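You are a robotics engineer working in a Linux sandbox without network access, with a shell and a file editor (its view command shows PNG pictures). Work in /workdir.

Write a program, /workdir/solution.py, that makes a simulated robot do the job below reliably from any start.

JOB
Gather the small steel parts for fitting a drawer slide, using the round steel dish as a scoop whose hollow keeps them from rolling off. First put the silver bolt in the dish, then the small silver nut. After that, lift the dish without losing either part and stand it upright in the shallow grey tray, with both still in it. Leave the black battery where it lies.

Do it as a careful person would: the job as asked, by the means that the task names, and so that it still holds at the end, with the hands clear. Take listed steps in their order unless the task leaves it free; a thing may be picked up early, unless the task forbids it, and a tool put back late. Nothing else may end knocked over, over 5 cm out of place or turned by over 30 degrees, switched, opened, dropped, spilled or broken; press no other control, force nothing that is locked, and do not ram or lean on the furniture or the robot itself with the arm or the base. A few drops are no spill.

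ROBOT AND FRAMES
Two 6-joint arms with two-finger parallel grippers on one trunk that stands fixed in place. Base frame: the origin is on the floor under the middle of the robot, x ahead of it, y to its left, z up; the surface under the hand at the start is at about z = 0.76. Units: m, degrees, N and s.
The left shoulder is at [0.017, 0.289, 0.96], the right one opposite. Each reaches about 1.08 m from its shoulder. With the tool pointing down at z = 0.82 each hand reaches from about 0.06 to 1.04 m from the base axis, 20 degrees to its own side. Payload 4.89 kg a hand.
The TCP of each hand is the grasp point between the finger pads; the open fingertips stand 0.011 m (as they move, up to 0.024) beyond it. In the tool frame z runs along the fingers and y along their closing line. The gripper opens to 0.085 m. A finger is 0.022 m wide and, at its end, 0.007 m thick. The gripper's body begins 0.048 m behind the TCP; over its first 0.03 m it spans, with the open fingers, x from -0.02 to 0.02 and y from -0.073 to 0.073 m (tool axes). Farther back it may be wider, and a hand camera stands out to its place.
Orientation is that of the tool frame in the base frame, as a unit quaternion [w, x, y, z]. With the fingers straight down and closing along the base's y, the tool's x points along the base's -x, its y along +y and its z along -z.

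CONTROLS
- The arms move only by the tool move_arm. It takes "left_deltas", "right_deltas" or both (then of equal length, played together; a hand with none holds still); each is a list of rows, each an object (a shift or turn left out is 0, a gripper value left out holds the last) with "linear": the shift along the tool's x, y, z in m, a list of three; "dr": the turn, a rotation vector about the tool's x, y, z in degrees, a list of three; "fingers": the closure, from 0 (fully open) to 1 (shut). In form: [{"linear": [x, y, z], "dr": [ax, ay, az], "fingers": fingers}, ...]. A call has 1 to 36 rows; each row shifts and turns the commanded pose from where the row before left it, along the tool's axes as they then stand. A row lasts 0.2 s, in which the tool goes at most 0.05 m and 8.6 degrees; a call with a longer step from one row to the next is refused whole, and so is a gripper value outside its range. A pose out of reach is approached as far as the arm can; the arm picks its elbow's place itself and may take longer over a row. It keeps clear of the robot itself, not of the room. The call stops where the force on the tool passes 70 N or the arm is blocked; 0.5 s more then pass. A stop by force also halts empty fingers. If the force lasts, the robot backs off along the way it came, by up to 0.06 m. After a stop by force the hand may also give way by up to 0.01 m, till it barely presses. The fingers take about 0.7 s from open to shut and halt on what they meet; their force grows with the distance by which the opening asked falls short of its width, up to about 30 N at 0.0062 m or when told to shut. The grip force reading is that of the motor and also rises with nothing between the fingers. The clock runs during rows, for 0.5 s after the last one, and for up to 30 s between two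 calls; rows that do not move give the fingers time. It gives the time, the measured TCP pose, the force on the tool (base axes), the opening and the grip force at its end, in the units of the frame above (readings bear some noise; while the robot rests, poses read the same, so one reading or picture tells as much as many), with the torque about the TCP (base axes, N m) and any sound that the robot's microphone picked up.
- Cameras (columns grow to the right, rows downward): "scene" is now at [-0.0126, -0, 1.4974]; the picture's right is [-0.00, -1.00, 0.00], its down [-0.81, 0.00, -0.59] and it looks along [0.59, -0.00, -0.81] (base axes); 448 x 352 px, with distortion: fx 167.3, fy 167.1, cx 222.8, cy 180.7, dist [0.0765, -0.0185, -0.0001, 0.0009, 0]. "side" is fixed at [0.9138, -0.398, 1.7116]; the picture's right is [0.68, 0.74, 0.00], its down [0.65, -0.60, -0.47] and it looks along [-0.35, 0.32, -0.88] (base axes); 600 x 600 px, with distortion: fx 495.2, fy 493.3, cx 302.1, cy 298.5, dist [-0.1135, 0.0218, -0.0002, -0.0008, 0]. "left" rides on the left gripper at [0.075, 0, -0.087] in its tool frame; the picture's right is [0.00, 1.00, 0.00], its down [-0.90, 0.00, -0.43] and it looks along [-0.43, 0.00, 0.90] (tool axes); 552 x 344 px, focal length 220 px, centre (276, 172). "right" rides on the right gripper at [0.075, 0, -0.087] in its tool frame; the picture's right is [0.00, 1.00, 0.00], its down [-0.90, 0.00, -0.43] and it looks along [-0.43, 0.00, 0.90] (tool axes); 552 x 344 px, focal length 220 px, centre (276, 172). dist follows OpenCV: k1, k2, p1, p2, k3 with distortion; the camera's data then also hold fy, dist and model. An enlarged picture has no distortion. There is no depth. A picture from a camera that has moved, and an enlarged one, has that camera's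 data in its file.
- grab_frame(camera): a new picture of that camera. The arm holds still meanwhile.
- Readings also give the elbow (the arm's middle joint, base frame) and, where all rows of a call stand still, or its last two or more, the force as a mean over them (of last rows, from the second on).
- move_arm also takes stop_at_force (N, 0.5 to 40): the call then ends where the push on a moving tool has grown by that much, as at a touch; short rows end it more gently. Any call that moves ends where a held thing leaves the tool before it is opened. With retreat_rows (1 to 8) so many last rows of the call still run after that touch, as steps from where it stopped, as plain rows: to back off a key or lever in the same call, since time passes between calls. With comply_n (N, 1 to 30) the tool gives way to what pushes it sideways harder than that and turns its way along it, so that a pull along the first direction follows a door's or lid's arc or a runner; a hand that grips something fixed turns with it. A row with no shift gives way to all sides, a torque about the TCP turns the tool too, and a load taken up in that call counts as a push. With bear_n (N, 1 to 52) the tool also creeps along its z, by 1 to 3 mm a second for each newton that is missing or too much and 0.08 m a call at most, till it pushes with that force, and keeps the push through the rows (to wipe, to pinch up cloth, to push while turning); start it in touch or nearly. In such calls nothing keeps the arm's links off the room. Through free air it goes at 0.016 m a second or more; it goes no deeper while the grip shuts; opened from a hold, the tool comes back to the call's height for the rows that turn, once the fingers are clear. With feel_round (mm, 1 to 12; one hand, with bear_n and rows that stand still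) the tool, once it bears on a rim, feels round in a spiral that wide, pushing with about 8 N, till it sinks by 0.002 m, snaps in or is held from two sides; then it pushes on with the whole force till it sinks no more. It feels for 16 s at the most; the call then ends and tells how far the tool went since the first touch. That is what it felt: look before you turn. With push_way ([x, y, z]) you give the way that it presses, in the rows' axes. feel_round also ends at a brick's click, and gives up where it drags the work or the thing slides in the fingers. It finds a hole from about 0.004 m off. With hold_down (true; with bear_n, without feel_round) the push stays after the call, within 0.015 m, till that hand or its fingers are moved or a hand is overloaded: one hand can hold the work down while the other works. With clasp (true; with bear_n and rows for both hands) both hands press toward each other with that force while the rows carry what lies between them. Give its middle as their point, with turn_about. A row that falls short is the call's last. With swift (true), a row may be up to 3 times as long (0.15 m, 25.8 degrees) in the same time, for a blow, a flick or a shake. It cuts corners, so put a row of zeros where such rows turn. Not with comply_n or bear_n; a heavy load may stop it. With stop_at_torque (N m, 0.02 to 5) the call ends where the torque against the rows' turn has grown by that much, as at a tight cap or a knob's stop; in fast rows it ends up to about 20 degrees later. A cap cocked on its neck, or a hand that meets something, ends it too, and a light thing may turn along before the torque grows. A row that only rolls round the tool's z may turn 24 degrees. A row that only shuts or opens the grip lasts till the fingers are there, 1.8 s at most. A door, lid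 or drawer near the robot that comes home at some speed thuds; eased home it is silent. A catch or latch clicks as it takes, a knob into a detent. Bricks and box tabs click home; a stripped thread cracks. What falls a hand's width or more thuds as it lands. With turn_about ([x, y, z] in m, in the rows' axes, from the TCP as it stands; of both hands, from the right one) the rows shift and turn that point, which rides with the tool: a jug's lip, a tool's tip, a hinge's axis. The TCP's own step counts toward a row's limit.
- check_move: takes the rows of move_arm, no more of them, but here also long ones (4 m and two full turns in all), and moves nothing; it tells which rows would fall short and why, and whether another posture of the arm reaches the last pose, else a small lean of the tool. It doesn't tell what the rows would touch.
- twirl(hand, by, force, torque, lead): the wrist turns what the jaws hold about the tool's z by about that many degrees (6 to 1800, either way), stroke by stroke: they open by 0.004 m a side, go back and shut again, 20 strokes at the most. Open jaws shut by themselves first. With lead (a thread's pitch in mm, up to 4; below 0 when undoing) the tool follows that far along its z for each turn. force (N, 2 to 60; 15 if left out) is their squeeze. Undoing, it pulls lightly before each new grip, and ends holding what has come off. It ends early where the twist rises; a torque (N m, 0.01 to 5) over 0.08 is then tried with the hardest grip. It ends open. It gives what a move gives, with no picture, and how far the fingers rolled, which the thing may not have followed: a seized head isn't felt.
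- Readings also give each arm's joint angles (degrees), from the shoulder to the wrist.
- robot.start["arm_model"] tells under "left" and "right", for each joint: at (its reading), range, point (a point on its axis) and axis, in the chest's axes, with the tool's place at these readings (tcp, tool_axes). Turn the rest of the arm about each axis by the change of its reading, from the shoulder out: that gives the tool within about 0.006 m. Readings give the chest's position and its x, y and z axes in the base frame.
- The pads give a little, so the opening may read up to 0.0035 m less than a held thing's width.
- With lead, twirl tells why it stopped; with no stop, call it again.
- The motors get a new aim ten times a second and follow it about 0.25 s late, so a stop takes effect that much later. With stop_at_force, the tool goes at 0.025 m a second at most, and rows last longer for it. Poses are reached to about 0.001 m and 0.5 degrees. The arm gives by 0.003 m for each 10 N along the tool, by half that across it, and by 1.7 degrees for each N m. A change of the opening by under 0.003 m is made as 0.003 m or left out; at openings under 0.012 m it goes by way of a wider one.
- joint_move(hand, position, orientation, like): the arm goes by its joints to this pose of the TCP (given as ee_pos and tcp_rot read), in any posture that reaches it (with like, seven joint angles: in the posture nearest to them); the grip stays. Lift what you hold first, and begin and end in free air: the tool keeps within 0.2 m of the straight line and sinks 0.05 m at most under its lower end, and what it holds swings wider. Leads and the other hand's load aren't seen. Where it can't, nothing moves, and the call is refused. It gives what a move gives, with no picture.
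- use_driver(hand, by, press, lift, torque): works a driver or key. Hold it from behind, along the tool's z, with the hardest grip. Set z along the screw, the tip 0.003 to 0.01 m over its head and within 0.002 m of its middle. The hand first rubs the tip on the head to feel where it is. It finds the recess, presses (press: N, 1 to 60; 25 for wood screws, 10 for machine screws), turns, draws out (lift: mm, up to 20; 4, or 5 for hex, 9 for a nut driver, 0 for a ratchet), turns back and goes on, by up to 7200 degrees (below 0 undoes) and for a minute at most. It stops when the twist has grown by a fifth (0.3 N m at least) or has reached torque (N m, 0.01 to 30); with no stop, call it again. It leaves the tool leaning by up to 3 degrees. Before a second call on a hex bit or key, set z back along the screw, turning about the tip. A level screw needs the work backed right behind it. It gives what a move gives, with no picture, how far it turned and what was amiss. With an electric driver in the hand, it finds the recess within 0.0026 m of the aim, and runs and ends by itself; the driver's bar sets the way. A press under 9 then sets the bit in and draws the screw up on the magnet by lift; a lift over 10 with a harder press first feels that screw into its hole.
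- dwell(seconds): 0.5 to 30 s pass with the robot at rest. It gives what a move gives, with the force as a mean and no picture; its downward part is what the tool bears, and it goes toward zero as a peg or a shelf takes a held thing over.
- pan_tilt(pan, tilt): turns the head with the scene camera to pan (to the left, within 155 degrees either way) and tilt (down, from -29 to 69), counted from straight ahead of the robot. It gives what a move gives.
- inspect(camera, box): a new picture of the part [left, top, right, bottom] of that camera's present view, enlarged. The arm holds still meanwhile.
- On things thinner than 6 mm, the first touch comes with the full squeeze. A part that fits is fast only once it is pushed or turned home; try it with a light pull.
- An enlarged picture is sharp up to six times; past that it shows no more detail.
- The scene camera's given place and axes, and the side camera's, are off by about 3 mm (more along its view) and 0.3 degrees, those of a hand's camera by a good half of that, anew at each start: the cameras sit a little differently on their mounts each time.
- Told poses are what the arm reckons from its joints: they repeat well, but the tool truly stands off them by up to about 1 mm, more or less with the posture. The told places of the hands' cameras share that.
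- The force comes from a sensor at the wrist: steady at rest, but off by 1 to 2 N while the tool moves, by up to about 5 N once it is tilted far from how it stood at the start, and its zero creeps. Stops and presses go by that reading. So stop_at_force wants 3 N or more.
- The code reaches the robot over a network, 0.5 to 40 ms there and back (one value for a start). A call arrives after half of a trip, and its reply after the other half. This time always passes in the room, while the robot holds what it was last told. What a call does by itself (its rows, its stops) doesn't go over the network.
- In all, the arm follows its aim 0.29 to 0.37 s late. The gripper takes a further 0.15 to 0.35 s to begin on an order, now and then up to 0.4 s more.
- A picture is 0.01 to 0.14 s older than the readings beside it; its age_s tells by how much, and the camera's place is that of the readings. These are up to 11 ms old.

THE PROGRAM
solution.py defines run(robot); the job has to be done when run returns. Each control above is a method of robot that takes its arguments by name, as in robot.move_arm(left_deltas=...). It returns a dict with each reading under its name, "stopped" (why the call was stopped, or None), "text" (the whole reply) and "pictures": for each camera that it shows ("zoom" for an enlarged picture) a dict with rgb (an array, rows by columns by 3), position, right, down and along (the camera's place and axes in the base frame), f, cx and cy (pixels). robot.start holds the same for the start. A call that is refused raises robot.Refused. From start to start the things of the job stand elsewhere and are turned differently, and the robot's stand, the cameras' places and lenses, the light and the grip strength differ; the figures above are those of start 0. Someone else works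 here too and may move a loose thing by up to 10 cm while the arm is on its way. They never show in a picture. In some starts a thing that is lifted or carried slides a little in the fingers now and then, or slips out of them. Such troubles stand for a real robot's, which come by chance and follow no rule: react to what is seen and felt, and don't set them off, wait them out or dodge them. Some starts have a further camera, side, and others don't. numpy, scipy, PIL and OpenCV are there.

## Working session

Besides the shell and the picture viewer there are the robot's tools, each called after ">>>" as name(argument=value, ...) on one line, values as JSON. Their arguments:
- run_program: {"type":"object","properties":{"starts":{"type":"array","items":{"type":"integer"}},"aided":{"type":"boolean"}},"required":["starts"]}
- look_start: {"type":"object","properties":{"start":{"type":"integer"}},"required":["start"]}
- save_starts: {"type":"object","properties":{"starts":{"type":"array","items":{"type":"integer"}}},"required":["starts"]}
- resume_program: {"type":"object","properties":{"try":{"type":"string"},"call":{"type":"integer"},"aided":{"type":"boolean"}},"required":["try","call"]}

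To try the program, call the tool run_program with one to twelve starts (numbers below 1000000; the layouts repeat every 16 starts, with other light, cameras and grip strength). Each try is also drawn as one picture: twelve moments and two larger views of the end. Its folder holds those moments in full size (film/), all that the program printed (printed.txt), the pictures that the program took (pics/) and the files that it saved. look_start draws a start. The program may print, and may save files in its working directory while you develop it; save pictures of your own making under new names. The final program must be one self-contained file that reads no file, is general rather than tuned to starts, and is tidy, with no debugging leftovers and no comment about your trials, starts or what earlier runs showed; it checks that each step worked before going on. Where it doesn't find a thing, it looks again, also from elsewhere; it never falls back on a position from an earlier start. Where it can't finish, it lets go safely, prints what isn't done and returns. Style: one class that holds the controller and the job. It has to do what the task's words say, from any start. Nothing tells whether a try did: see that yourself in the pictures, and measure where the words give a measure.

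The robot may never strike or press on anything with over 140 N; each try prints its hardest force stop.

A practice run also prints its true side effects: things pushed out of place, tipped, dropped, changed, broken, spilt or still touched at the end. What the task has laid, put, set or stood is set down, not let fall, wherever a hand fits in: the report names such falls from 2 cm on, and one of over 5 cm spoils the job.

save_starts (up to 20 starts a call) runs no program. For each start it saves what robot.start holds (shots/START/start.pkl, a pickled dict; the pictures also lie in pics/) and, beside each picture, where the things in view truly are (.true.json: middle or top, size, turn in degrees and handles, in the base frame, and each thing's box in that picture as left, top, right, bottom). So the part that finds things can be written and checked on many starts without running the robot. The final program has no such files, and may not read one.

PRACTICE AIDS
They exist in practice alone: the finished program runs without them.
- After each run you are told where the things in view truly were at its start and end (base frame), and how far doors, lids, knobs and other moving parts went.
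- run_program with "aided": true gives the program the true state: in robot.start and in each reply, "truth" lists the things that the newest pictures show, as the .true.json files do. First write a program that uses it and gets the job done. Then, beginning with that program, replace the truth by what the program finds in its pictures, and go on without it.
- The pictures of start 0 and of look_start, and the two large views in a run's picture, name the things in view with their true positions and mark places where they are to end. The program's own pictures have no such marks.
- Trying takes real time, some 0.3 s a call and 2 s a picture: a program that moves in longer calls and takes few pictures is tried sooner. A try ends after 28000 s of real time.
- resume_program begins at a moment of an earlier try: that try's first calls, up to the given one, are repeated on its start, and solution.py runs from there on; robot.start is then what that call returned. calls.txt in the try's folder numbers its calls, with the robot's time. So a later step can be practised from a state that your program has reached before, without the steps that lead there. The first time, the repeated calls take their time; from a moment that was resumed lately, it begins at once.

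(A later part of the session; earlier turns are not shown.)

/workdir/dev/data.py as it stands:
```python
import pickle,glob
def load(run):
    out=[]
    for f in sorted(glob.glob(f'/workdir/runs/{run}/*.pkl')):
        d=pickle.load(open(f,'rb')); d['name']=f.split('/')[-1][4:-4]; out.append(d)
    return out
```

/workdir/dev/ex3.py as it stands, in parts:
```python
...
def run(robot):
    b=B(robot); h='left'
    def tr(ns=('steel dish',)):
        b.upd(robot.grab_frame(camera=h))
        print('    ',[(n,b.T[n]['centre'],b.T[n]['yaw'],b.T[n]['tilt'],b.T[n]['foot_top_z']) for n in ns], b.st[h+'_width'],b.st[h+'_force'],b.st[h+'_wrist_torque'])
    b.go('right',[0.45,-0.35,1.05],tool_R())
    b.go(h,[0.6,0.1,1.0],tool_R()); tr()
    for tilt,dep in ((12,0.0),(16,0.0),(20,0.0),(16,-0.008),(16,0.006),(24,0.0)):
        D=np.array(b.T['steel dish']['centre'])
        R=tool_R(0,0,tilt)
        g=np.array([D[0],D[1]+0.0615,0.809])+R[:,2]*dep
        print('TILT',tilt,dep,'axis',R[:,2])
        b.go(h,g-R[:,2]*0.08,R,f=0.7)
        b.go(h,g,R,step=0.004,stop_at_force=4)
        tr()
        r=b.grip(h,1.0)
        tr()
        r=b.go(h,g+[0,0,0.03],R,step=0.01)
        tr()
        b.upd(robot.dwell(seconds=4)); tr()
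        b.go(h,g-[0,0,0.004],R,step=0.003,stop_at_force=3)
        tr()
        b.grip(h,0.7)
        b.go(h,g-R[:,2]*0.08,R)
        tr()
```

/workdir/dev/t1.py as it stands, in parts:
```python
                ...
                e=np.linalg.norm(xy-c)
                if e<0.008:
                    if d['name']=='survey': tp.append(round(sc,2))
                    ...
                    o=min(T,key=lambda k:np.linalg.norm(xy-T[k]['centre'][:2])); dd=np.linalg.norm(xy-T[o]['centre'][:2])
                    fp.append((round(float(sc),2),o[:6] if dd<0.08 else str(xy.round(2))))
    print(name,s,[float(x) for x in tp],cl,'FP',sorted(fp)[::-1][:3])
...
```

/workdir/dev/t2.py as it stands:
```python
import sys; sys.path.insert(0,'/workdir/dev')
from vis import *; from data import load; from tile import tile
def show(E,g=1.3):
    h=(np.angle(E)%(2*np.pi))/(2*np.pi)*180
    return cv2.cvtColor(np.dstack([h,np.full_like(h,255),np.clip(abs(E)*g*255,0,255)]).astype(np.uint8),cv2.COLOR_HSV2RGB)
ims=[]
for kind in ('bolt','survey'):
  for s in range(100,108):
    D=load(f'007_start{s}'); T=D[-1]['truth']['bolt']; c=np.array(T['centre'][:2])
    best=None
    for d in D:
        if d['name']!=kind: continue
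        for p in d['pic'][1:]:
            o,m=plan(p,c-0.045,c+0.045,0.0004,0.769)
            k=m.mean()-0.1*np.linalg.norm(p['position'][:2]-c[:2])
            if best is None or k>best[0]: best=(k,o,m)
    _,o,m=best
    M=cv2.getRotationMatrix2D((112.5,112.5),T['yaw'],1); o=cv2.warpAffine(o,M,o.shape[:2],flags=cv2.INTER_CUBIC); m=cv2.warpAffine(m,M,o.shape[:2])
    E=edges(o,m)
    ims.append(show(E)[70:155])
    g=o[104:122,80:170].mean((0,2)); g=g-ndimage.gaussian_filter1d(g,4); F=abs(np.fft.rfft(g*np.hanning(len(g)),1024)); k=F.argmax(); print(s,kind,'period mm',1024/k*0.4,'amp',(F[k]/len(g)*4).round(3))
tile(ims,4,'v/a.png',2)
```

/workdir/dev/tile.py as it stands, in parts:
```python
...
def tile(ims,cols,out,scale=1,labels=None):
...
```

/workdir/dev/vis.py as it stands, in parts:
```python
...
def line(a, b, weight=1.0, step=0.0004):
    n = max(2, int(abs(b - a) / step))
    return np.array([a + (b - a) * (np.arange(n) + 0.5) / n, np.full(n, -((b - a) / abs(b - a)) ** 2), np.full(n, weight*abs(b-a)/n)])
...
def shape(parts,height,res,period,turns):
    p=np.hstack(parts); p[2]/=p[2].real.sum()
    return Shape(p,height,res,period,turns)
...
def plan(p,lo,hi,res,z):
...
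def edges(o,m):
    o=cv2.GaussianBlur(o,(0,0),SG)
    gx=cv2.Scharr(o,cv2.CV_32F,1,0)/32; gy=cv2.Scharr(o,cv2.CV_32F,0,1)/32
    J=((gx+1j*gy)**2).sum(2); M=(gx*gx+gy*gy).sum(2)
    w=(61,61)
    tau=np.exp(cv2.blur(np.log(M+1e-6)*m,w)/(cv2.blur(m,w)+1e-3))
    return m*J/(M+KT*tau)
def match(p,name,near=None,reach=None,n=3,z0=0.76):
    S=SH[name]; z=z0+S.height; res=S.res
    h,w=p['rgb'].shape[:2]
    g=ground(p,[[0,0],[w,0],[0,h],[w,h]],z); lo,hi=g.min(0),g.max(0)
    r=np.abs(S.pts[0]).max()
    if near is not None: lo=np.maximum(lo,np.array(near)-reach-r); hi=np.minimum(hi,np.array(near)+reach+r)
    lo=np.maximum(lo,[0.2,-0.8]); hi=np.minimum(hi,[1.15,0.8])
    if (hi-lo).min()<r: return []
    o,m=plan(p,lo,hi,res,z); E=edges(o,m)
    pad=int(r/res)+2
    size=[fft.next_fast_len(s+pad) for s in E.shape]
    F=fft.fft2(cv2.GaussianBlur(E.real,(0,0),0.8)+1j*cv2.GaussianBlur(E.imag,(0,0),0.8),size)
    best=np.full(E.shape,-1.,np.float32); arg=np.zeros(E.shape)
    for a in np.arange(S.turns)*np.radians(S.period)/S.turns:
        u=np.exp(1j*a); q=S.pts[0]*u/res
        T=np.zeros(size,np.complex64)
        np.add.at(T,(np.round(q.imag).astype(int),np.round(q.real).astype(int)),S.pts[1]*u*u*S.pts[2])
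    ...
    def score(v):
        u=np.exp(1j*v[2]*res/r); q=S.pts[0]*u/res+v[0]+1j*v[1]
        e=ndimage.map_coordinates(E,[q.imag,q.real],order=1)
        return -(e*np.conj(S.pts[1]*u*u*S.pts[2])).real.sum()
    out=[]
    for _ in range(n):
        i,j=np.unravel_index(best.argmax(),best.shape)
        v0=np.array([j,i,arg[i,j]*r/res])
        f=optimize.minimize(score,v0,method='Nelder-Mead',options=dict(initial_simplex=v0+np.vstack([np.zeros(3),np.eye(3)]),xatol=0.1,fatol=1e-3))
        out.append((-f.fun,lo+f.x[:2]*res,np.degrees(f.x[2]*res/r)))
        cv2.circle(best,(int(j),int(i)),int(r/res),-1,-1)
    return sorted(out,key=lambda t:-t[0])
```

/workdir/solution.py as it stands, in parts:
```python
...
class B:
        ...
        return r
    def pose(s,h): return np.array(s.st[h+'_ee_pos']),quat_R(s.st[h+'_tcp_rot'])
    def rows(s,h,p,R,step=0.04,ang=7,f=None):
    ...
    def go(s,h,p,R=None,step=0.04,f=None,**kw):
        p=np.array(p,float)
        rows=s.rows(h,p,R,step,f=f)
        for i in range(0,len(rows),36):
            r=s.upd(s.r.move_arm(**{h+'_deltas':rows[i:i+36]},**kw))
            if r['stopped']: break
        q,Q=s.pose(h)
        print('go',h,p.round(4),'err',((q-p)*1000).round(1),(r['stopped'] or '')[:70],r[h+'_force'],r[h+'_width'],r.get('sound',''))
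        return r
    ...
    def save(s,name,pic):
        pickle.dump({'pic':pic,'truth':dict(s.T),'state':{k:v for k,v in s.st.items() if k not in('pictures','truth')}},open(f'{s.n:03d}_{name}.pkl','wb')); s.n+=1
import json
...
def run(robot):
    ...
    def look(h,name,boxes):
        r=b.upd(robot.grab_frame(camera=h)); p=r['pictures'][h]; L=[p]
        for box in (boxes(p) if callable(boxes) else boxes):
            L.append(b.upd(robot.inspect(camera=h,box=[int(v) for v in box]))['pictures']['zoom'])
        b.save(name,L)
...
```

View /workdir/v/a.png

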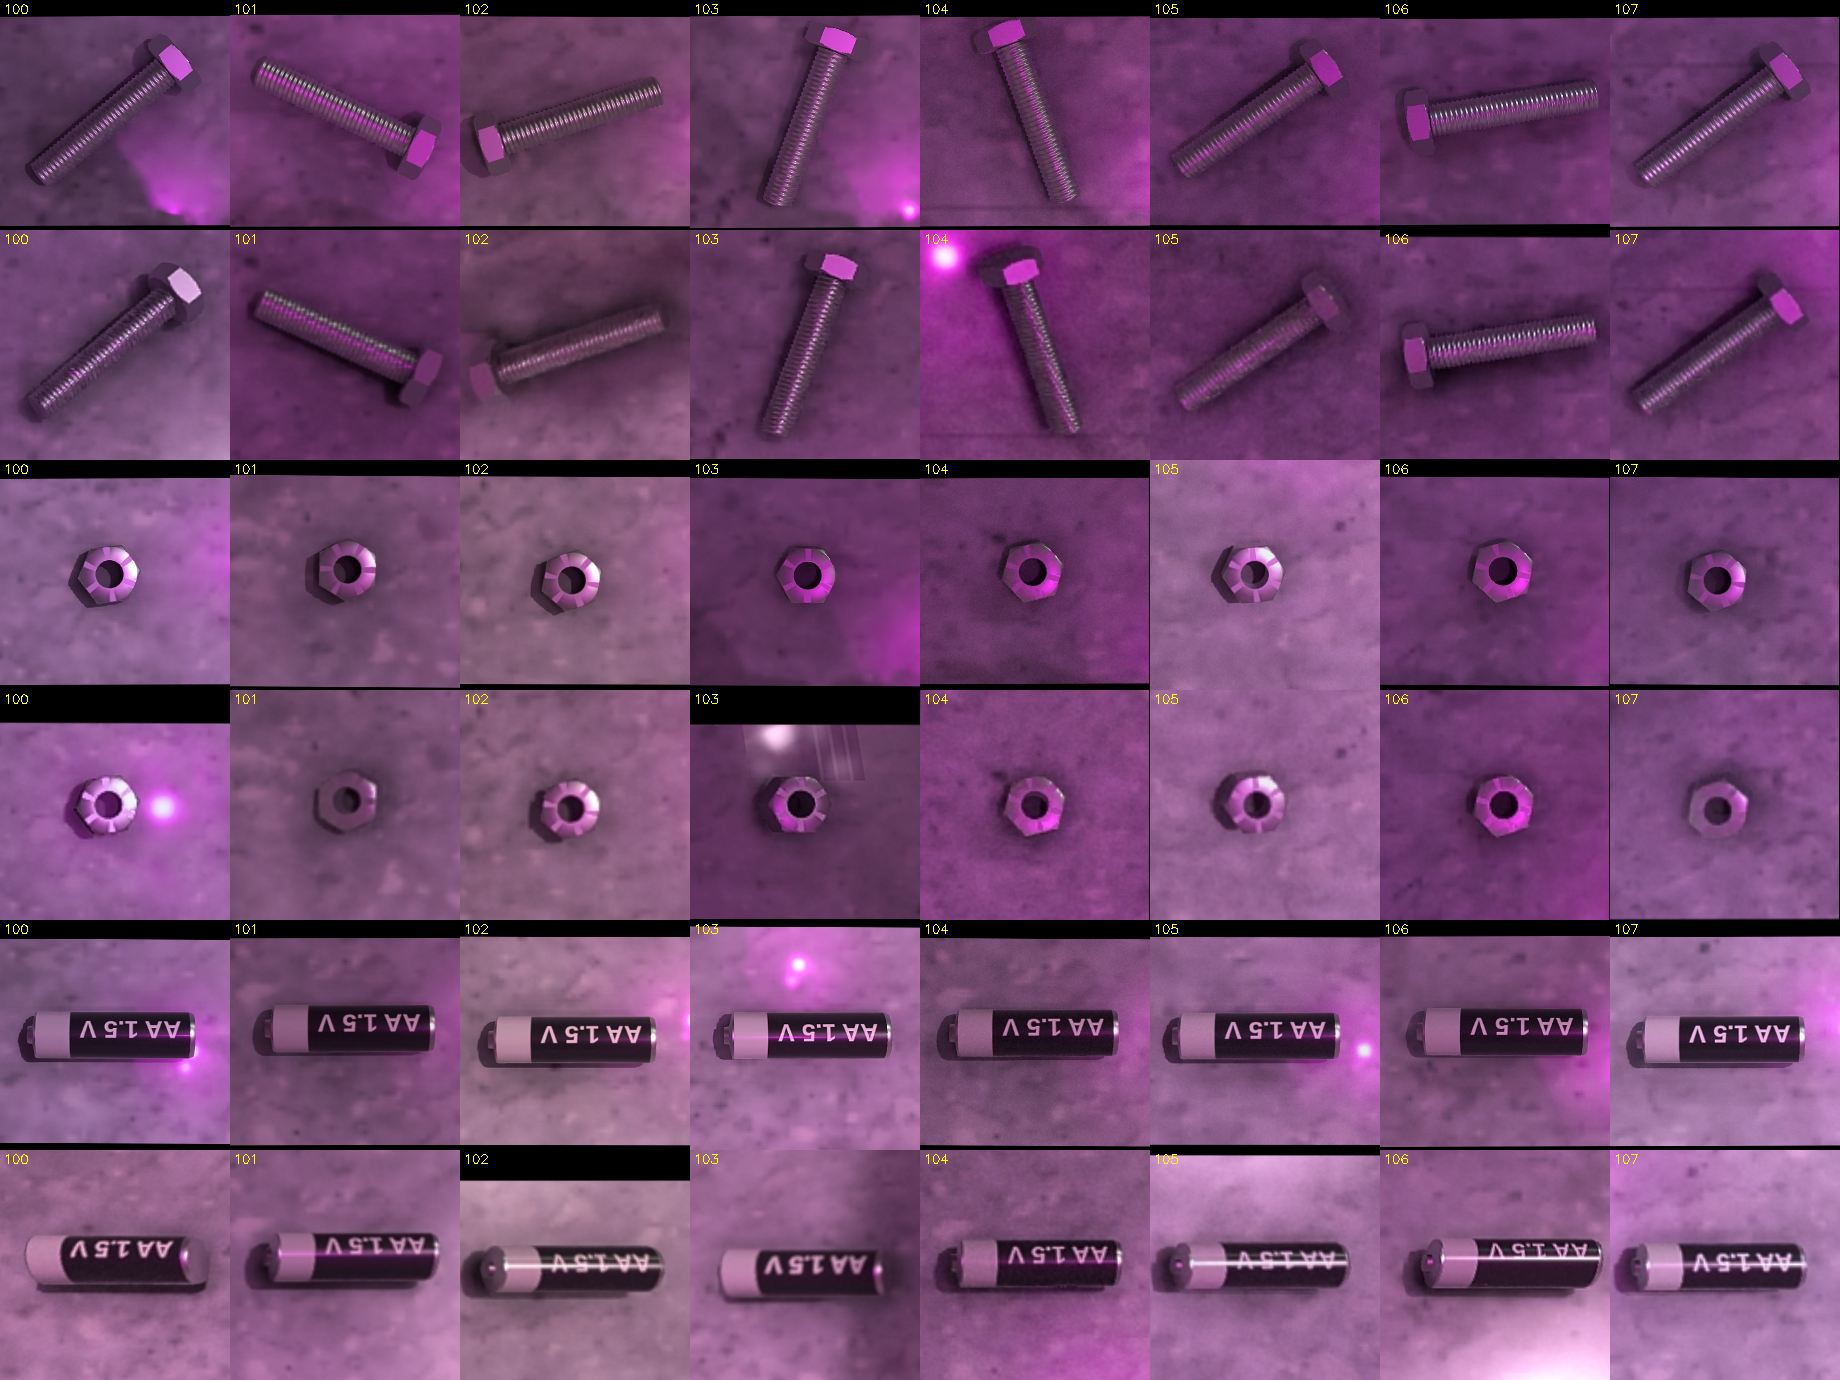

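```bash
cd /workdir; python3 - <<'E'
import re
s=open('dev/vis.py').read()
s=s.replace("""def match(p,""","""HP=1.2; SM=1.5; KF=1.5
def fine(o,m):
    o=o.mean(2); o=o-cv2.GaussianBlur(o,(0,0),HP)
    gx=cv2.Scharr(o,cv2.CV_32F,1,0)/32; gy=cv2.Scharr(o,cv2.CV_32F,0,1)/32
    g=lambda a:cv2.GaussianBlur(a,(0,0),SM)
    J=g(gx*gx-gy*gy)+2j*g(gx*gy); M=g(gx*gx+gy*gy)
    w=(121,121)
    tau=np.exp(cv2.blur(np.log(M+1e-7)*m,w)/(cv2.blur(m,w)+1e-3))
    return m*J/(M+KF*tau)
def match(p,""")
s=s.replace("E=edges(o,m)\n    pad","E=(fine if name=='bolt' else edges)(o,m)\n    pad")
s=re.sub(r" 'bolt':shape.*\n"," 'bolt':shape([line(x-0.004j,x+0.004j) for x in np.arange(-0.0205,0.0285,0.001)]+[line(x-0.009j,x+0.009j) for x in (-0.0285,-0.022)],0.010,0.0004,360,48),\n",s)
open('dev/vis.py','w').write(s)
E
sed -i 's/cv2.warpAffine(o,M,o.shape\[:2\],/cv2.warpAffine(o,M,(225,225),/; s/cv2.warpAffine(m,M,o.shape\[:2\])/cv2.warpAffine(m,M,(225,225))/; s/E=edges/E=fine/' dev/t2.py
python3 dev/t2.py | cut -c1-60 & python3 dev/t1.py bolt; wait
```

```text
100 bolt period mm 1.5003663003663004 amp 0.11
101 bolt period mm 1.5170370370370372 amp 0.167
102 bolt period mm 1.4948905109489052 amp 0.169
103 bolt period mm 1.5003663003663004 amp 0.026
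104 bolt period mm 1.5226765799256505 amp 0.036
105 bolt period mm 1.5003663003663004 amp 0.088
106 bolt period mm 1.528358208955224 amp 0.13
107 bolt period mm 1.5003663003663004 amp 0.092
100 survey period mm 1.5456603773584907 amp 0.116
101 survey period mm 1.5170370370370372 amp 0.095
102 survey period mm 1.5456603773584907 amp 0.06
103 survey period mm 1.4948905109489052 amp 0.088
104 survey period mm 1.6253968253968254 amp 0.015
105 survey period mm 1.4787003610108305 amp 0.043
106 survey period mm 1.528358208955224 amp 0.235
107 survey period mm 1.4948905109489052 amp 0.078
bolt 100 [0.51, 0.51, 0.48, 0.44, 0.44] close 0.49 err [ 3.2 -3.2] da -178 FP [(0.44, 'bolt'), (0.28, 'steel '), (0.27, 'steel ')]
bolt 101 [0.45, 0.46, 0.45] close 0.73 err [-2.7 -3.3] da -178 FP [(0.45, 'bolt'), (0.43, 'bolt'), (0.3, 'batter')]
bolt 102 [0.33, 0.23] close 0.60 err [-0.   2.7] da -179 FP [(0.63, 'bolt'), (0.34, 'bolt'), (0.34, 'bolt')]
bolt 103 [0.33, 0.58, 0.57] close 0.53 err [-1.2  2.4] da -177 FP [(0.35, '[0.33 0.  ]'), (0.35, '[ 0.34 -0.2 ]'), (0.34, '[0.33 0.  ]')]
bolt 104 [] close 0.45 err [2.8 2. ] da -178 FP [(0.26, 'bolt'), (0.25, 'batter'), (0.25, '[0.33 0.18]')]
bolt 105 [0.31, 0.31] close 0.52 err [ 3.4 -5.7] da -178 FP [(0.24, '[ 0.36 -0.2 ]'), (0.23, 'batter'), (0.22, 'steel ')]
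bolt 106 [0.54, 0.51, 0.51, 0.57, 0.54, 0.54] close 0.57 err [-0.1 -5.3] da 1 FP [(0.29, '[ 0.36 -0.2 ]'), (0.27, 'steel '), (0.27, '[0.36 0.  ]')]
bolt 107 [0.42, 0.42] close 0.46 err [ 5.1 -4.5] da -178 FP [(0.26, 'steel '), (0.25, 'steel '), (0.25, 'steel ')]
78.66333508491516
```

```bash
cd /workdir; python3 - <<'E'
import re
s=open('dev/vis.py').read()
a=s.index("HP=1.2"); b=s.index("def match(p,")
s=s[:a]+"""HP=1.2; SM=1.5; KF=1.5; CS=2.0; KC=3; WC=1.0; CM=2
def orient(o,m,sm,k):
    gx=cv2.Scharr(o,cv2.CV_32F,1,0)/32; gy=cv2.Scharr(o,cv2.CV_32F,0,1)/32
    g=lambda a:cv2.GaussianBlur(a,(0,0),sm)
    J=g(gx*gx-gy*gy)+2j*g(gx*gy); M=g(gx*gx+gy*gy)
    w=(151,151)
    tau=np.exp(cv2.blur(np.log(M+1e-7)*m,w)/(cv2.blur(m,w)+1e-3))
    return m*J/(M+k*tau)
def fine(o,m):
    o=o.mean(2)
    E=orient(o-cv2.GaussianBlur(o,(0,0),HP),m,SM,KF)-WC*orient(cv2.GaussianBlur(o,(0,0),CS),m,CM,KC)
    return cv2.GaussianBlur(E.real,(0,0),1)[::3,::3]+1j*cv2.GaussianBlur(E.imag,(0,0),1)[::3,::3]
"""+s[b:]
s=s.replace("o,m=plan(p,lo,hi,res,z); E=","o,m=plan(p,lo,hi,res/3 if name=='bolt' else res,z); E=")
s=re.sub(r" 'bolt':shape.*\n"," 'bolt':shape([line(x-0.0045j,x+0.0045j,1,0.001) for x in np.arange(-0.0245,0.025,0.001)],0.010,0.0012,180,30),\n",s)
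s=s.replace("cv2.circle(best,(int(j),int(i)),int(r/res),-1,-1)","cv2.circle(best,(int(j),int(i)),int(1.6*r/res),-1,-1)")
open('dev/vis.py','w').write(s)
s=open('dev/t1.py').read()
s=s.replace("if e<0.008:","if e<0.012:").replace("fp.append(","if not(o==name and dd<0.04): fp.append(")
open('dev/t1.py','w').write(s)
E
python3 dev/t1.py bolt WC=0.5 > /tmp/o1 & python3 dev/t1.py bolt; wait; cat /tmp/o1
```

```text
bolt 100 [1.22, 1.08] close 1.06 err [ 2.8 -4. ] da 2 FP [(0.6, 'steel '), (0.59, '[0.37 0.38]'), (0.59, '[0.33 0.32]')]
bolt 101 [0.95, 0.93, 0.92] close 1.23 err [-2.5 -3.1] da 2 FP [(0.64, 'steel '), (0.64, 'bench '), (0.64, '[0.45 0.29]')]
bolt 102 [0.99, 0.99, 0.83] close 1.23 err [-0.4  1.9] da 1 FP [(0.57, 'steel '), (0.51, '[ 0.38 -0.59]'), (0.5, '[0.45 0.53]')]
bolt 103 [0.99, 0.46, 1.24, 1.24, 0.49] close 1.11 err [ 4.5 -0.5] da 2 FP [(0.66, 'steel '), (0.64, '[ 0.32 -0.54]'), (0.56, 'steel ')]
bolt 104 [0.76, 0.81] close 1.05 err [2.2 1.3] da 2 FP [(0.77, '[ 0.53 -0.04]'), (0.74, '[ 0.56 -0.06]'), (0.57, '[0.58 0.18]')]
bolt 105 [0.86] close 1.14 err [ 2.8 -5. ] da 2 FP [(0.82, '[0.74 0.43]'), (0.74, '[0.77 0.44]'), (0.7, '[0.68 0.38]')]
bolt 106 [1.03, 1.18, 1.18, 1.18] close 1.17 err [-1.9  5.4] da 1 FP [(0.81, '[0.72 0.44]'), (0.81, '[0.7  0.43]'), (0.78, '[0.76 0.45]')]
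bolt 107 [1.03, 0.66] close 1.10 err [ 4.2 -4.5] da 2 FP [(0.69, 'bench '), (0.69, 'bench '), (0.69, 'bench ')]
12.38567066192627
bolt 100 [0.83, 0.74, 0.74] close 0.74 err [ 2.3 -2.6] da 2 FP [(0.27, 'steel '), (0.26, '[0.44 0.25]'), (0.25, '[0.45 0.25]')]
bolt 101 [0.67, 0.67, 0.65, 0.65] close 0.97 err [-2.4 -2.9] da 2 FP [(0.33, 'steel '), (0.33, 'bench '), (0.31, 'bench ')]
bolt 102 [0.64, 0.64, 0.64, 0.48, 0.48] close 0.89 err [-0.   1.9] da 1 FP [(0.29, '[ 0.43 -0.12]'), (0.26, 'steel '), (0.23, '[0.74 0.25]')]
bolt 103 [0.63, 0.63, 0.88, 0.88] close 0.79 err [ 4.3 -0. ] da 2 FP [(0.33, 'steel '), (0.31, '[ 0.32 -0.54]'), (0.28, 'nut')]
bolt 104 [0.46, 0.51] close 0.73 err [1.8 1.5] da 2 FP [(0.41, '[ 0.53 -0.04]'), (0.4, '[ 0.56 -0.06]'), (0.26, 'steel ')]
bolt 105 [0.55, 0.55] close 0.81 err [ 2.5 -4.4] da 2 FP [(0.4, '[0.71 0.43]'), (0.36, '[0.75 0.43]'), (0.33, 'bench ')]
bolt 106 [0.75, 0.84, 0.84, 0.84] close 0.86 err [-1.5  4.6] da 2 FP [(0.37, 'bench '), (0.37, 'bench '), (0.37, '[0.72 0.44]')]
bolt 107 [0.69, 0.69, 0.36] close 0.75 err [ 4.2 -3.7] da 2 FP [(0.36, 'bench '), (0.35, 'bench '), (0.35, 'bench ')]
12.556477785110474
```

```bash
cd /workdir; sed -i "s/WC=1.0/WC=0.5/; s/ 'battery':shape.*/ 'battery':shape([line(-0.025+s*0.007j,0.025+s*0.007j) for s in (-1,1)]+[line(x-0.005j,x+0.005j,3) for x in (-0.024,0.013,0.024)],0.008,0.001,360,60),/" dev/vis.py; python3 dev/t1.py battery
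cat > dev/t3.py <<'E'
import sys; sys.path.insert(0,'/workdir/dev')
from vis import *; from data import load; from tile import tile; from geo import truth
ims=[]
for s in range(100,108):
    D=load(f'007_start{s}'); T=D[-1]['truth']
    yw=T['old tape strip']['centre'][1]-0.162 if 'old tape strip' in T else None
    for d in D[2:4]:
        p=d['pic'][0]; x=p['position'][0]
        lo=np.array([x-0.15,-0.85]); o,m=plan(p,lo,[x+0.15,-0.40],0.002,0.76)
        g=o.mean(2); gy=cv2.GaussianBlur(g,(0,0),1); gy=np.gradient(gy,axis=0)
        prof=np.nanmedian(np.where(m>0,gy,np.nan),axis=1)
        im=np.clip(np.exp(o)*1.3,0,255).astype(np.uint8); pl=np.zeros((im.shape[0],70,3),np.uint8)
        pts=np.c_[35+np.nan_to_num(prof)*600,np.arange(len(prof))].astype(np.int32); cv2.polylines(pl,[pts],False,(255,255,0))
        if yw: cv2.line(pl,(0,int((yw+0.85)/0.002)),(15,int((yw+0.85)/0.002)),(0,255,0))
        ims.append(np.hstack([im,pl]))
tile(ims,8,'v/a.png',1)
E
python3 dev/t3.py 2>/dev/null
```

```text
battery 100 [0.6, 0.41] close 0.81 err [ 0.2 -1.1] da 0 FP [(0.37, '[0.47 0.2 ]'), (0.37, '[0.45 0.47]'), (0.36, '[0.59 0.37]')]
battery 101 [0.75, 0.73] close 0.79 err [-2.5  2.1] da 0 FP [(0.43, '[0.38 0.27]'), (0.42, '[0.34 0.25]'), (0.39, '[0.56 0.14]')]
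battery 102 [0.51, 0.56, 0.66, 0.67] close 0.78 err [ 2.  -0.8] da 2 FP [(0.51, '[0.56 0.29]'), (0.49, '[0.42 0.54]'), (0.43, '[0.57 0.53]')]
battery 103 [0.73] close 0.77 err [-0.3  0.9] da 0 FP [(0.55, '[0.81 0.58]'), (0.47, '[ 0.35 -0.42]'), (0.4, '[0.93 0.55]')]
battery 104 [0.76, 0.76] close 0.82 err [-0.6 -0.2] da 0 FP [(0.48, '[0.57 0.19]'), (0.47, '[ 0.61 -0.08]'), (0.45, '[0.72 0.06]')]
battery 105 [0.32, 0.38, 0.6, 0.66] close 0.80 err [ 0.6 -2.8] da 1 FP [(0.39, '[0.9  0.43]'), (0.39, '[0.69 0.42]'), (0.39, '[ 0.38 -0.46]')]
battery 106 [0.64] close 0.82 err [-1.2  2.3] da 0 FP [(0.42, '[0.81 0.45]'), (0.41, '[ 0.38 -0.44]'), (0.39, '[ 0.39 -0.22]')]
battery 107 [0.68, 0.71] close 0.79 err [ 1.1 -0.7] da 0 FP [(0.35, '[0.77 0.36]'), (0.35, '[ 0.3  -0.28]'), (0.34, '[0.83 0.11]')]
12.957129955291748
```

View /workdir/v/a.png

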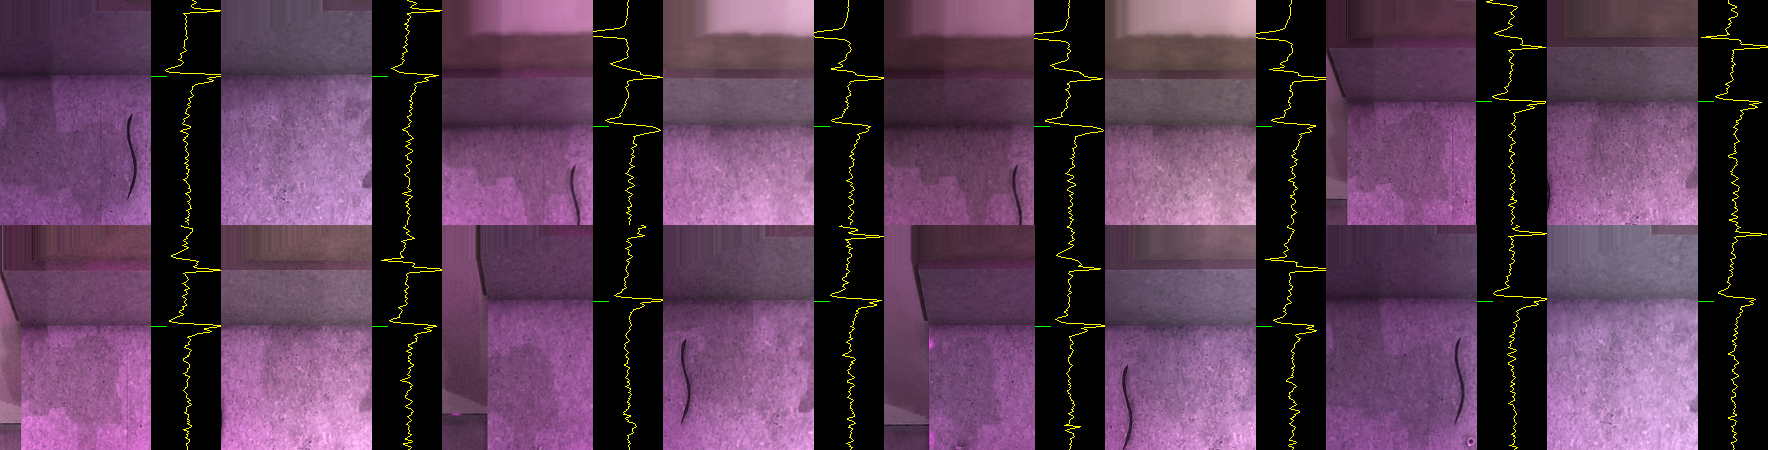

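```bash
cd /workdir; cat > dev/main.py <<'E'
"""Put the bolt and then the nut in the steel dish, and stand the dish in the tray.

Things are found by matching their outlines to hand-camera pictures that are redrawn as plan views.
Places on the bench are complex numbers x + iy. A pose is (x, y, z, yaw, lean about x, lean about y),
in m and degrees; with all three angles at zero the fingers point down and close along the base's y.
"""
from itertools import product

import cv2
import numpy as np
from scipy import fft, ndimage, optimize
from scipy.spatial.transform import Rotation

BENCH = 0.76            # height of the bench top
FLOOR = 0.004           # height of the dish's floor over what it stands on
RIM_HEIGHT = 0.049
RIM_RADIUS = 0.0615     # to the middle of the dish's wall
WALL_LEAN = 23.0        # of the dish's wall, outward
TRAY_HALF = (0.094, 0.114)
TRAY_FLOOR = 0.003
TRAY_HEIGHT = 0.022

FULL_OPENING = 0.085
TIP = 0.024             # nearly shut fingertips stand this far beyond the TCP
TRAVEL = BENCH + 0.12   # TCP height at which an empty hand passes over everything
CAMERA = np.array([0.075, 0.0, -0.087])
CLEAR_ROWS = 200        # rows of a hand's picture that the fingers leave free
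CLEAR_AIM = 7.0         # angle between the tool's axis and the middle of those rows
DOWN = np.diag([-1.0, 1.0, -1.0])
PARK = {"left": (0.36, 0.60, 1.12, 0, 0, 0), "right": (0.36, -0.36, 1.15, 0, 0, 0)}
OTHER = {"left": "right", "right": "left"}

PARTS = ("bolt", "nut")
LARGE = ("dish", "tray")
HELD_WIDTH = {"bolt": (0.006, 0.012), "nut": (0.006, 0.020), "dish": (0.002, 0.011)}


class Job:
    """The controller of both arms and their cameras, and the steps of the job."""

    def __init__(self, robot):
        self.robot = robot
        self.now = dict(robot.start)
        self.arms = {hand: {key: np.array(value, float) for key, value in model.items()}
                     for hand, model in robot.start["arm_model"].items()}
        self.shapes = self.make_shapes()
        self.things = {}        # name: at, yaw and level (the height of what it lies on)
        self.wall = None        # the side wall's foot: a place on it and its normal toward the bench
        self.hand = "right"
        self.parked = set()
        self.held = None
        self.in_dish = set()

    # ------------------------------------------------------------------ the job

    def run(self):
        """Work until the pictures show the job done; each round begins with a look into the dish."""
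        try:
            self.survey()
            for _ in range(14):
                self.look_into_dish()
                missing = [part for part in PARTS if part not in self.in_dish]
                if missing:
                    self.put_in_dish(missing[0])
                elif not self.dish_stands_in_tray():
                    self.carry_dish()
                else:
                    print("Done: the dish stands in the tray with the bolt and the nut in it.")
                    break
            else:
                raise RuntimeError("too many attempts failed")
        except (RuntimeError, self.robot.Refused) as trouble:
            left = [f"the {part} in the dish" for part in PARTS if part not in self.in_dish]
            print(f"Not done: {', '.join(left + ['the dish in the tray'])} ({trouble}).")
        try:
            self.let_go()
            self.park(self.hand)
        except (RuntimeError, self.robot.Refused) as trouble:
            print(f"The hand could not be withdrawn ({trouble}).")

    def survey(self):
        self.take("right")
        self.travel((0.62, -0.30, 1.10, 0, 0, 0), opening=FULL_OPENING)
        self.wall = self.find_wall(self.snap())
        self.search(["dish", "tray", "bolt", "nut"], 0.6 - 0.2j, also=["battery"])

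    def look_into_dish(self):
        """Find the dish afresh and note which parts lie in it."""
        expected, self.in_dish = self.in_dish, set()
        for yaw in (0, 60, -60):
            picture = self.look_at("dish", yaw)
            dish = self.things["dish"]
            level = dish["level"] + FLOOR
            close = self.zoom(picture, dish["at"], 0.055, level)
            for part in PARTS:
                if self.note(close, part, dish["at"], 0.045, level):
                    self.in_dish.add(part)
            if expected <= self.in_dish:
                return

    def put_in_dish(self, part):
        if self.pick(part) and self.bring_over_dish(part):
            self.in_dish.add(part)

    def pick(self, part):
        """Take a part off the bench. False if it isn't in the fingers afterwards."""
        opening = 0.032
        for height in (TRAVEL, BENCH + TIP + 0.028):
            for _ in range(4):
                hand, grasp = self.plan_grasp(part, opening)
                self.take(hand)
                seen = self.things[part]["at"]
                self.travel(self.raised(grasp, height), opening=opening)
                if not self.confirm(self.snap(), part, seen):
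                    self.search([part], seen)
                elif abs(self.things[part]["at"] - seen) < 0.008:
                    break
            else:
                return False
        hand, grasp = self.plan_grasp(part, opening, hands=[self.hand])
        self.move(self.raised(grasp, grasp[2] + 0.021))
        self.move(self.raised(grasp, grasp[2] + 0.008), speed=0.05, touch=4)
        self.move(self.raised(grasp, grasp[2] - 0.006), speed=0.012, touch=4)
        if abs(self.pose()[2] - grasp[2]) > 0.005:
            return False
        self.move(self.raised(self.pose(), self.pose()[2] + 0.0015))
        return self.grip(part, opening)

    def bring_over_dish(self, part):
        """Carry the held part just over the rim, lower it till it touches the dish's floor, and let go."""
        start = self.place_of(self.pose())
        for _ in range(4):
            dish = self.things["dish"]
            spot = self.plan_spot(part, self.hand)
            over = dish["level"] + RIM_HEIGHT + TIP + 0.012
            if not self.carry(self.raised(spot, over), keep_off=0.07, speed=0.12):
                return False
            if not self.note(self.snap(), "dish", dish["at"], 0.12, dish["level"]):
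                self.search(["dish"], dish["at"])
            elif abs(self.things["dish"]["at"] - dish["at"]) < 0.005:
                self.move(self.raised(spot, spot[2] + 0.018), speed=0.06)
                self.move(self.raised(spot, spot[2] - 0.006), speed=0.015, touch=3)
                if not self.holds():
                    return False
                if self.pose()[2] < spot[2] + 0.015:
                    self.release()
                    self.things[part] = {"at": self.place_of(spot), "yaw": spot[3], "level": dish["level"] + FLOOR}
                    return True
        raise RuntimeError(f"the {part} could not be set down in the dish")

    def carry_dish(self):
        """Take the dish by its wall, carry it level just over the tray's edge, and set it down inside."""
        opening = 0.026
        self.look_at("tray")
        for _ in range(4):
            hand, side, end_side = self.plan_dish_carry()
            dish = self.things["dish"]
            self.take(hand)
            self.travel(self.rim_pose(dish["at"], dish["level"], side, back=0.05), opening=opening)
            if not self.note(self.snap(), "dish", dish["at"], 0.12, dish["level"]):
                return
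            if abs(self.things["dish"]["at"] - dish["at"]) < 0.003:
                break
        else:
            return
        dish = self.things["dish"]
        grasp = self.rim_pose(dish["at"], dish["level"], side)
        if self.move(grasp, speed=0.02, touch=4) or not self.grip("dish", opening):
            self.withdraw()
            return
        for _ in range(3):
            tray = self.things["tray"]
            goal = self.rim_pose(tray["at"], BENCH + TRAY_FLOOR, end_side)
            over = self.raised(goal, goal[2] + TRAY_HEIGHT + 0.010)
            if not self.carry(over, keep_off=0.15, speed=0.10):
                return
            self.note(self.snap(), "tray", tray["at"], 0.12, BENCH, least=0.3)
            if abs(self.things["tray"]["at"] - tray["at"]) > 0.015:
                continue
            self.move(self.raised(goal, goal[2] - 0.005), speed=0.015, touch=4)
            if not self.holds():
                return
            if self.pose()[2] < goal[2] + 0.012:
                self.release(opening)
                self.things["dish"] = {"at": tray["at"], "yaw": 0, "level": BENCH + TRAY_FLOOR}
                return
        raise RuntimeError("the dish could not be set down in the tray")

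    def dish_stands_in_tray(self):
        if abs(self.things["dish"]["at"] - self.things["tray"]["at"]) > 0.1:
            return False
        self.look_at("tray")
        dish, tray = self.things["dish"], self.things["tray"]
        off = (dish["at"] - tray["at"]) / self.unit(tray["yaw"])
        return abs(off.real) < TRAY_HALF[0] - 0.055 and abs(off.imag) < TRAY_HALF[1] - 0.055

    # ------------------------------------------------------------------ planning

    def plan_grasp(self, part, opening, hands=None):
        """The hand and the pose that take a part with the most room for the fingers."""
        thing = self.things[part]
        for hand in hands or self.hands_for(thing["at"], self.things["dish"]["at"]):
            options = []
            turns, shifts = ((0, 180), (0, -0.008, 0.008)) if part == "bolt" else (range(0, 360, 60), (0,))
            for turn, shift, pitch, roll in product(turns, shifts, (0, -10, 10, -20, 20), (0, -7, 7)):
                yaw = self.wrap(thing["yaw"] + turn)
                at = thing["at"] + shift * self.unit(thing["yaw"])
                pose = self.tip_pose(at, thing["level"], yaw, pitch, roll)
                cost = (6000 * max(0, 0.008 - self.room(part, at, yaw, opening)) + 500 * abs(shift)
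                        + abs(pitch) + 3 * abs(roll) + 0.02 * abs(yaw) + 0.02 * abs(yaw - self.pose(hand)[3]))
                options.append((cost, pose))
            for _, pose in sorted(options, key=lambda option: option[0]):
                if self.reaches(hand, pose, self.raised(pose, TRAVEL)):
                    return hand, pose
        raise RuntimeError(f"the {part} is out of reach")

    def plan_spot(self, part, hand):
        """The pose that lays the held part on the dish's floor, leaving room for the other part."""
        dish = self.things["dish"]
        now = self.pose(hand)[3]
        options = []
        for turn, pitch in product(range(-165, 180, 15), (0, -10, 10, -20, 20)):
            yaw = self.wrap(now + turn)
            for aside in (-0.007, 0.007) if part == "bolt" else (0.012, -0.012, 0.016, -0.016, 0.02, -0.02):
                at = dish["at"] + aside * self.unit(yaw) * (1j if part == "bolt" else 1)
                cost = (6000 * max(0, 0.006 - self.room(part, at, yaw, 0.026)) + 300 * abs(aside)
                        + abs(pitch) + 0.03 * abs(yaw - now) + 0.02 * abs(yaw))
                options.append((cost, self.tip_pose(at, dish["level"] + FLOOR, yaw, pitch, 0)))
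        for _, pose in sorted(options, key=lambda option: option[0]):
            if self.reaches(hand, pose, self.raised(pose, TRAVEL)):
                return pose
        raise RuntimeError("the dish is out of reach")

    def plan_dish_carry(self):
        """The hand that carries the dish, and its yaw and side of the rim at the dish and at the tray."""
        dish, tray = self.things["dish"], self.things["tray"]
        for hand in self.hands_for(dish["at"], tray["at"]):
            options = []
            for sign, yaw, end_yaw in product((1, -1), range(-120, 121, 15), range(-120, 121, 15)):
                outer = dish["at"] + 0.075j * sign * self.unit(yaw)
                ends = (dish["at"] + 0.15j * sign * self.unit(yaw), tray["at"] + 0.15j * sign * self.unit(end_yaw))
                span = [abs(end - self.base_of(hand)) for end in ends]
                cost = (6000 * max(0, 0.015 - self.room("dish", outer, yaw, 0.01))
                        + sum(500 * (reach - 0.6) ** 2 for reach in span)
                        + 0.1 * abs(yaw - end_yaw) + 0.03 * (abs(yaw) + abs(end_yaw)))
                options.append((cost, (yaw, sign), (end_yaw, sign)))
            for _, side, end_side in sorted(options)[:200]:
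                if self.reaches(hand, self.rim_pose(dish["at"], BENCH, side, back=0.05),
                                self.rim_pose(dish["at"], BENCH, side),
                                self.rim_pose(tray["at"], BENCH + 0.04, end_side)):
                    return hand, side, end_side
        raise RuntimeError("no hand reaches both the dish and the tray")

    def plan_view(self, at, height, yaw):
        """The hand and the pose from which a place is seen most nearly from above; None if there is none."""
        hands = [self.hand] if self.held else [self.hand, OTHER[self.hand]]
        options = []
        for hand, turn, pitch, roll in product(hands, (0, -40, 40), (0, 12, 24), (0, -12, 12, -24, 24)):
            pose = self.tip_pose(0, 0, yaw + turn, pitch, roll)
            axes = self.axes_of(pose)
            ray = axes @ [-np.sin(np.radians(CLEAR_AIM)), 0, np.cos(np.radians(CLEAR_AIM))]
            pose[:3] = np.array([at.real, at.imag, BENCH]) - height * ray - axes @ CAMERA
            options.append((pitch + abs(roll) + 0.7 * abs(turn) + 20 * (hand != self.hand), hand, pose))
        for _, hand, pose in sorted(options, key=lambda option: option[0]):
            if self.reaches(hand, pose):
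                return hand, pose
        return None

    def hands_for(self, *places):
        return sorted(OTHER, key=lambda hand: max(abs(at - self.base_of(hand)) for at in places))

    def room(self, target, at, yaw, opening):
        """Gap between fingers that stand at this place and the things other than the target."""
        gap = 1.0
        for name, thing in self.things.items():
            if name != target:
                outline = thing["at"] + self.shapes[name]["outline"] * self.unit(thing["yaw"])
                local = (outline - at) / self.unit(yaw)
                half = (0.018, opening / 2 + 0.022) if name == "dish" else (0.011, opening / 2 + 0.008)
                gap = min(gap, np.maximum(abs(local.real) - half[0], abs(local.imag) - half[1]).min())
        return gap

    def detour(self, start, goal, keep_off):
        """A place to pass so that a load isn't carried over the battery; None if the straight way will do."""
        if "battery" not in self.things or abs(goal - start) < 0.05:
            return None
        ahead = (goal - start) / abs(goal - start)
        local = (self.things["battery"]["at"] - start) / ahead
        if not 0 < local.real < abs(goal - start) or abs(local.imag) > keep_off - 0.02:
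            return None
        passes = [start + (local + 1j * sign * keep_off) * ahead for sign in (1, -1)]
        return min(passes, key=lambda at: abs(at - start) + abs(goal - at) + 10 * max(0, 0.48 - at.real))

    # ------------------------------------------------------------------ poses and reach

    @staticmethod
    def unit(angle):
        return np.exp(1j * np.radians(angle))

    @staticmethod
    def wrap(angle):
        return (angle + 180) % 360 - 180

    @staticmethod
    def place_of(pose):
        return complex(pose[0], pose[1])

    @staticmethod
    def raised(pose, height):
        return np.array([pose[0], pose[1], height, *pose[3:]])

    @staticmethod
    def axes_of(pose):
        lean = cv2.Rodrigues(np.radians([pose[4], pose[5], 0.0]))[0]
        return lean @ cv2.Rodrigues(np.radians([0.0, 0.0, pose[3]]))[0] @ DOWN

    def pose(self, hand=None):
        hand = hand or self.hand
        axes = Rotation.from_quat(np.roll(self.now[hand + "_tcp_rot"], -1)).as_matrix()
        lean = np.cross([0, 0, -1], axes[:, 2]) / np.sinc(np.arccos(min(1, -axes[2, 2])) / np.pi)
        upright = cv2.Rodrigues(-lean)[0] @ axes @ DOWN
        angles = np.degrees([np.arctan2(upright[1, 0], upright[0, 0]), lean[0], lean[1]])
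        return np.concatenate([self.now[hand + "_ee_pos"], angles])

    def tip_pose(self, at, level, yaw, pitch, roll):
        """Fingertips on a surface; pitch points them ahead (of the camera), roll to the left."""
        lean = (roll - 1j * pitch) * self.unit(yaw)
        pose = np.array([at.real, at.imag, level, yaw, lean.real, lean.imag])
        pose[:3] -= (TIP - 0.005) * self.axes_of(pose)[:, 2]
        pose[2] += 0.005 + 0.011 * np.sin(np.radians(abs(pitch))) + 0.023 * np.sin(np.radians(abs(roll)))
        return pose

    def rim_pose(self, at, level, side, back=-0.004):
        """Fingers along the wall of a dish that stands at this place, one inside and one outside."""
        yaw, sign = side
        rim = at + RIM_RADIUS * 1j * sign * self.unit(yaw)
        lean = -sign * WALL_LEAN * self.unit(yaw)
        pose = np.array([rim.real, rim.imag, level + RIM_HEIGHT, yaw, lean.real, lean.imag])
        pose[:3] -= back * self.axes_of(pose)[:, 2]
        return pose

    def base_of(self, hand):
        return self.place_of(self.arms[hand]["point"][0])

    def chain(self, hand, joints):
        """Points and axes of an arm's joints, and the tool's place and axes, at these joint angles."""
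        arm = self.arms[hand]
        turn, shift = np.transpose(self.now["chest axes"]), np.array(self.now["chest position"])
        points, axes = [], []
        for point, axis, angle in zip(arm["point"], arm["axis"], np.radians(joints - arm["at"])):
            points.append(turn @ point + shift)
            axes.append(turn @ axis)
            step = cv2.Rodrigues(axis * angle)[0]
            turn, shift = turn @ step, shift + turn @ (point - step @ point)
        return np.array(points), np.array(axes), turn @ arm["tcp"] + shift, turn @ arm["tool_axes"].T

    def links(self, hand, pose):
        """Balls (x, y, z, radius) round the elbow, wrist and hand at this pose; None if it is out of reach."""
        arm = self.arms[hand]
        low, high = (arm["range"] + np.outer([5, 5, 0, 13, 5, 5, 10], [1, -1])).T
        joints, goal = arm["at"].copy(), self.axes_of(pose)
        for _ in range(30):
            points, axes, tcp, tool = self.chain(hand, joints)
            miss = np.concatenate([pose[:3] - tcp, cv2.Rodrigues(goal @ tool.T)[0].ravel()])
            if np.linalg.norm(miss) < 0.001:
                hand_points = tcp + np.array([[0, 0, -0.24], [0, 0, -0.12], CAMERA, [0, 0.03, -0.04],
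                                              [0, -0.03, -0.04]]) @ tool.T
                radii = [0.07, 0.07, 0.06, 0.06, 0.045, 0.035, 0.03, 0.03]
                return np.column_stack([np.vstack([points[3:6], hand_points]), radii])
            jacobian = np.hstack([np.cross(axes, tcp - points), axes]).T
            step = jacobian.T @ np.linalg.solve(jacobian @ jacobian.T + 1e-4 * np.eye(6), miss)
            joints = np.clip(joints + np.degrees(step) * min(1, 0.5 / np.abs(step).max()), low, high)
        return None

    def reaches(self, hand, *poses):
        """Whether the arm gets to all these poses, clear of the side wall and of the other, parked arm."""
        other = self.links(OTHER[hand], np.array(PARK[OTHER[hand]]))
        for pose in poses:
            balls = self.links(hand, pose) if abs(pose[3]) < 150 else None
            if balls is None:
                return False
            gaps = np.linalg.norm(balls[:, None, :3] - other[:, :3], axis=2) - balls[:, 3:] - other[:, 3]
            if gaps.min() < 0.05:
                return False
            if self.wall and (self.off_wall(balls[:, 0] + 1j * balls[:, 1]) < balls[:, 3] - 0.01).any():
                return False
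        return True

    def off_wall(self, at):
        foot, normal = self.wall
        return ((at - foot) / normal).real

    # ------------------------------------------------------------------ moving

    def call(self, control, **arguments):
        reply = getattr(self.robot, control)(**arguments)
        self.now.update(reply)
        return reply

    def move(self, *poses, speed=0.2, opening=None, touch=None):
        """Go straight through these poses. Gives the reason if the move was stopped."""
        path = [self.pose()]
        for goal in poses:
            way = np.asarray(goal) - path[-1]
            angle = abs(way[3]) + np.hypot(way[4], way[5])
            count = int(max(np.linalg.norm(way[:3]) / (0.2 * speed), angle / min(8, 50 * speed + 2))) + 1
            path += list(path[-1] + np.outer(np.arange(1, count + 1) / count, way))
        rows = []
        for before, after in zip(path, path[1:]):
            axes = self.axes_of(before)
            rows.append({"linear": (axes.T @ (after[:3] - before[:3])).tolist(),
                         "dr": np.degrees(cv2.Rodrigues(axes.T @ self.axes_of(after))[0].ravel()).tolist()})
        if opening is not None:
            rows[0]["fingers"] = 1 - opening / FULL_OPENING
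        options = {"stop_at_force": touch} if touch else {}
        self.parked.discard(self.hand)
        for first in range(0, len(rows), 36):
            stopped = self.call("move_arm", **{self.hand + "_deltas": rows[first:first + 36]}, **options)["stopped"]
            if stopped:
                return stopped
        if np.linalg.norm(self.pose()[:3] - path[-1][:3]) > 0.015:
            raise RuntimeError(f"the {self.hand} arm fell short of its goal")
        return None

    def travel(self, goal, opening=None):
        """Move through free air, over everything on the bench."""
        now, goal = self.pose(), np.asarray(goal, float)
        poses = [goal]
        if abs(self.place_of(goal) - self.place_of(now)) > 0.01 or abs(goal[3] - now[3]) > 10:
            poses = [self.raised(pose, TRAVEL) for pose in (now, goal) if pose[2] < TRAVEL - 0.005] + poses
        stopped = self.move(*poses, opening=None if self.held else opening)
        if stopped and (not self.held or self.holds()):
            raise RuntimeError(f"the {self.hand} hand met something")

    def carry(self, goal, keep_off, speed):
        """Lift the held thing to the goal's height and carry it there. False if it was lost on the way."""
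        now = self.pose()
        poses = [self.raised(now, max(now[2], goal[2])), goal]
        start, end = self.place_of(now), self.place_of(goal)
        past = self.detour(start, end, keep_off)
        if past is not None:
            share = abs(past - start) / (abs(past - start) + abs(end - past))
            between = np.array([past.real, past.imag, *(poses[0] + share * (goal - poses[0]))[2:]])
            if self.reaches(self.hand, between):
                poses.insert(1, between)
        stopped = self.move(*poses, speed=speed)
        if not self.holds():
            return False
        if stopped:
            raise RuntimeError(f"the {self.held} met something")
        return True

    def take(self, hand):
        """Work with this hand from now on, with the other one out of its way."""
        self.park(OTHER[hand])
        self.hand = hand

    def park(self, hand):
        if hand not in self.parked:
            self.hand = hand
            self.travel(PARK[hand], opening=FULL_OPENING)
            self.parked.add(hand)

    def set_opening(self, opening):
        self.call("move_arm", **{self.hand + "_deltas": [{"fingers": 1 - opening / FULL_OPENING}]})

    def grip(self, name, opening):
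        """Shut the fingers; open them again unless their gap is that of the thing."""
        self.set_opening(0)
        least, most = HELD_WIDTH[name]
        if least < self.now[self.hand + "_width"] < most:
            self.held = name
        else:
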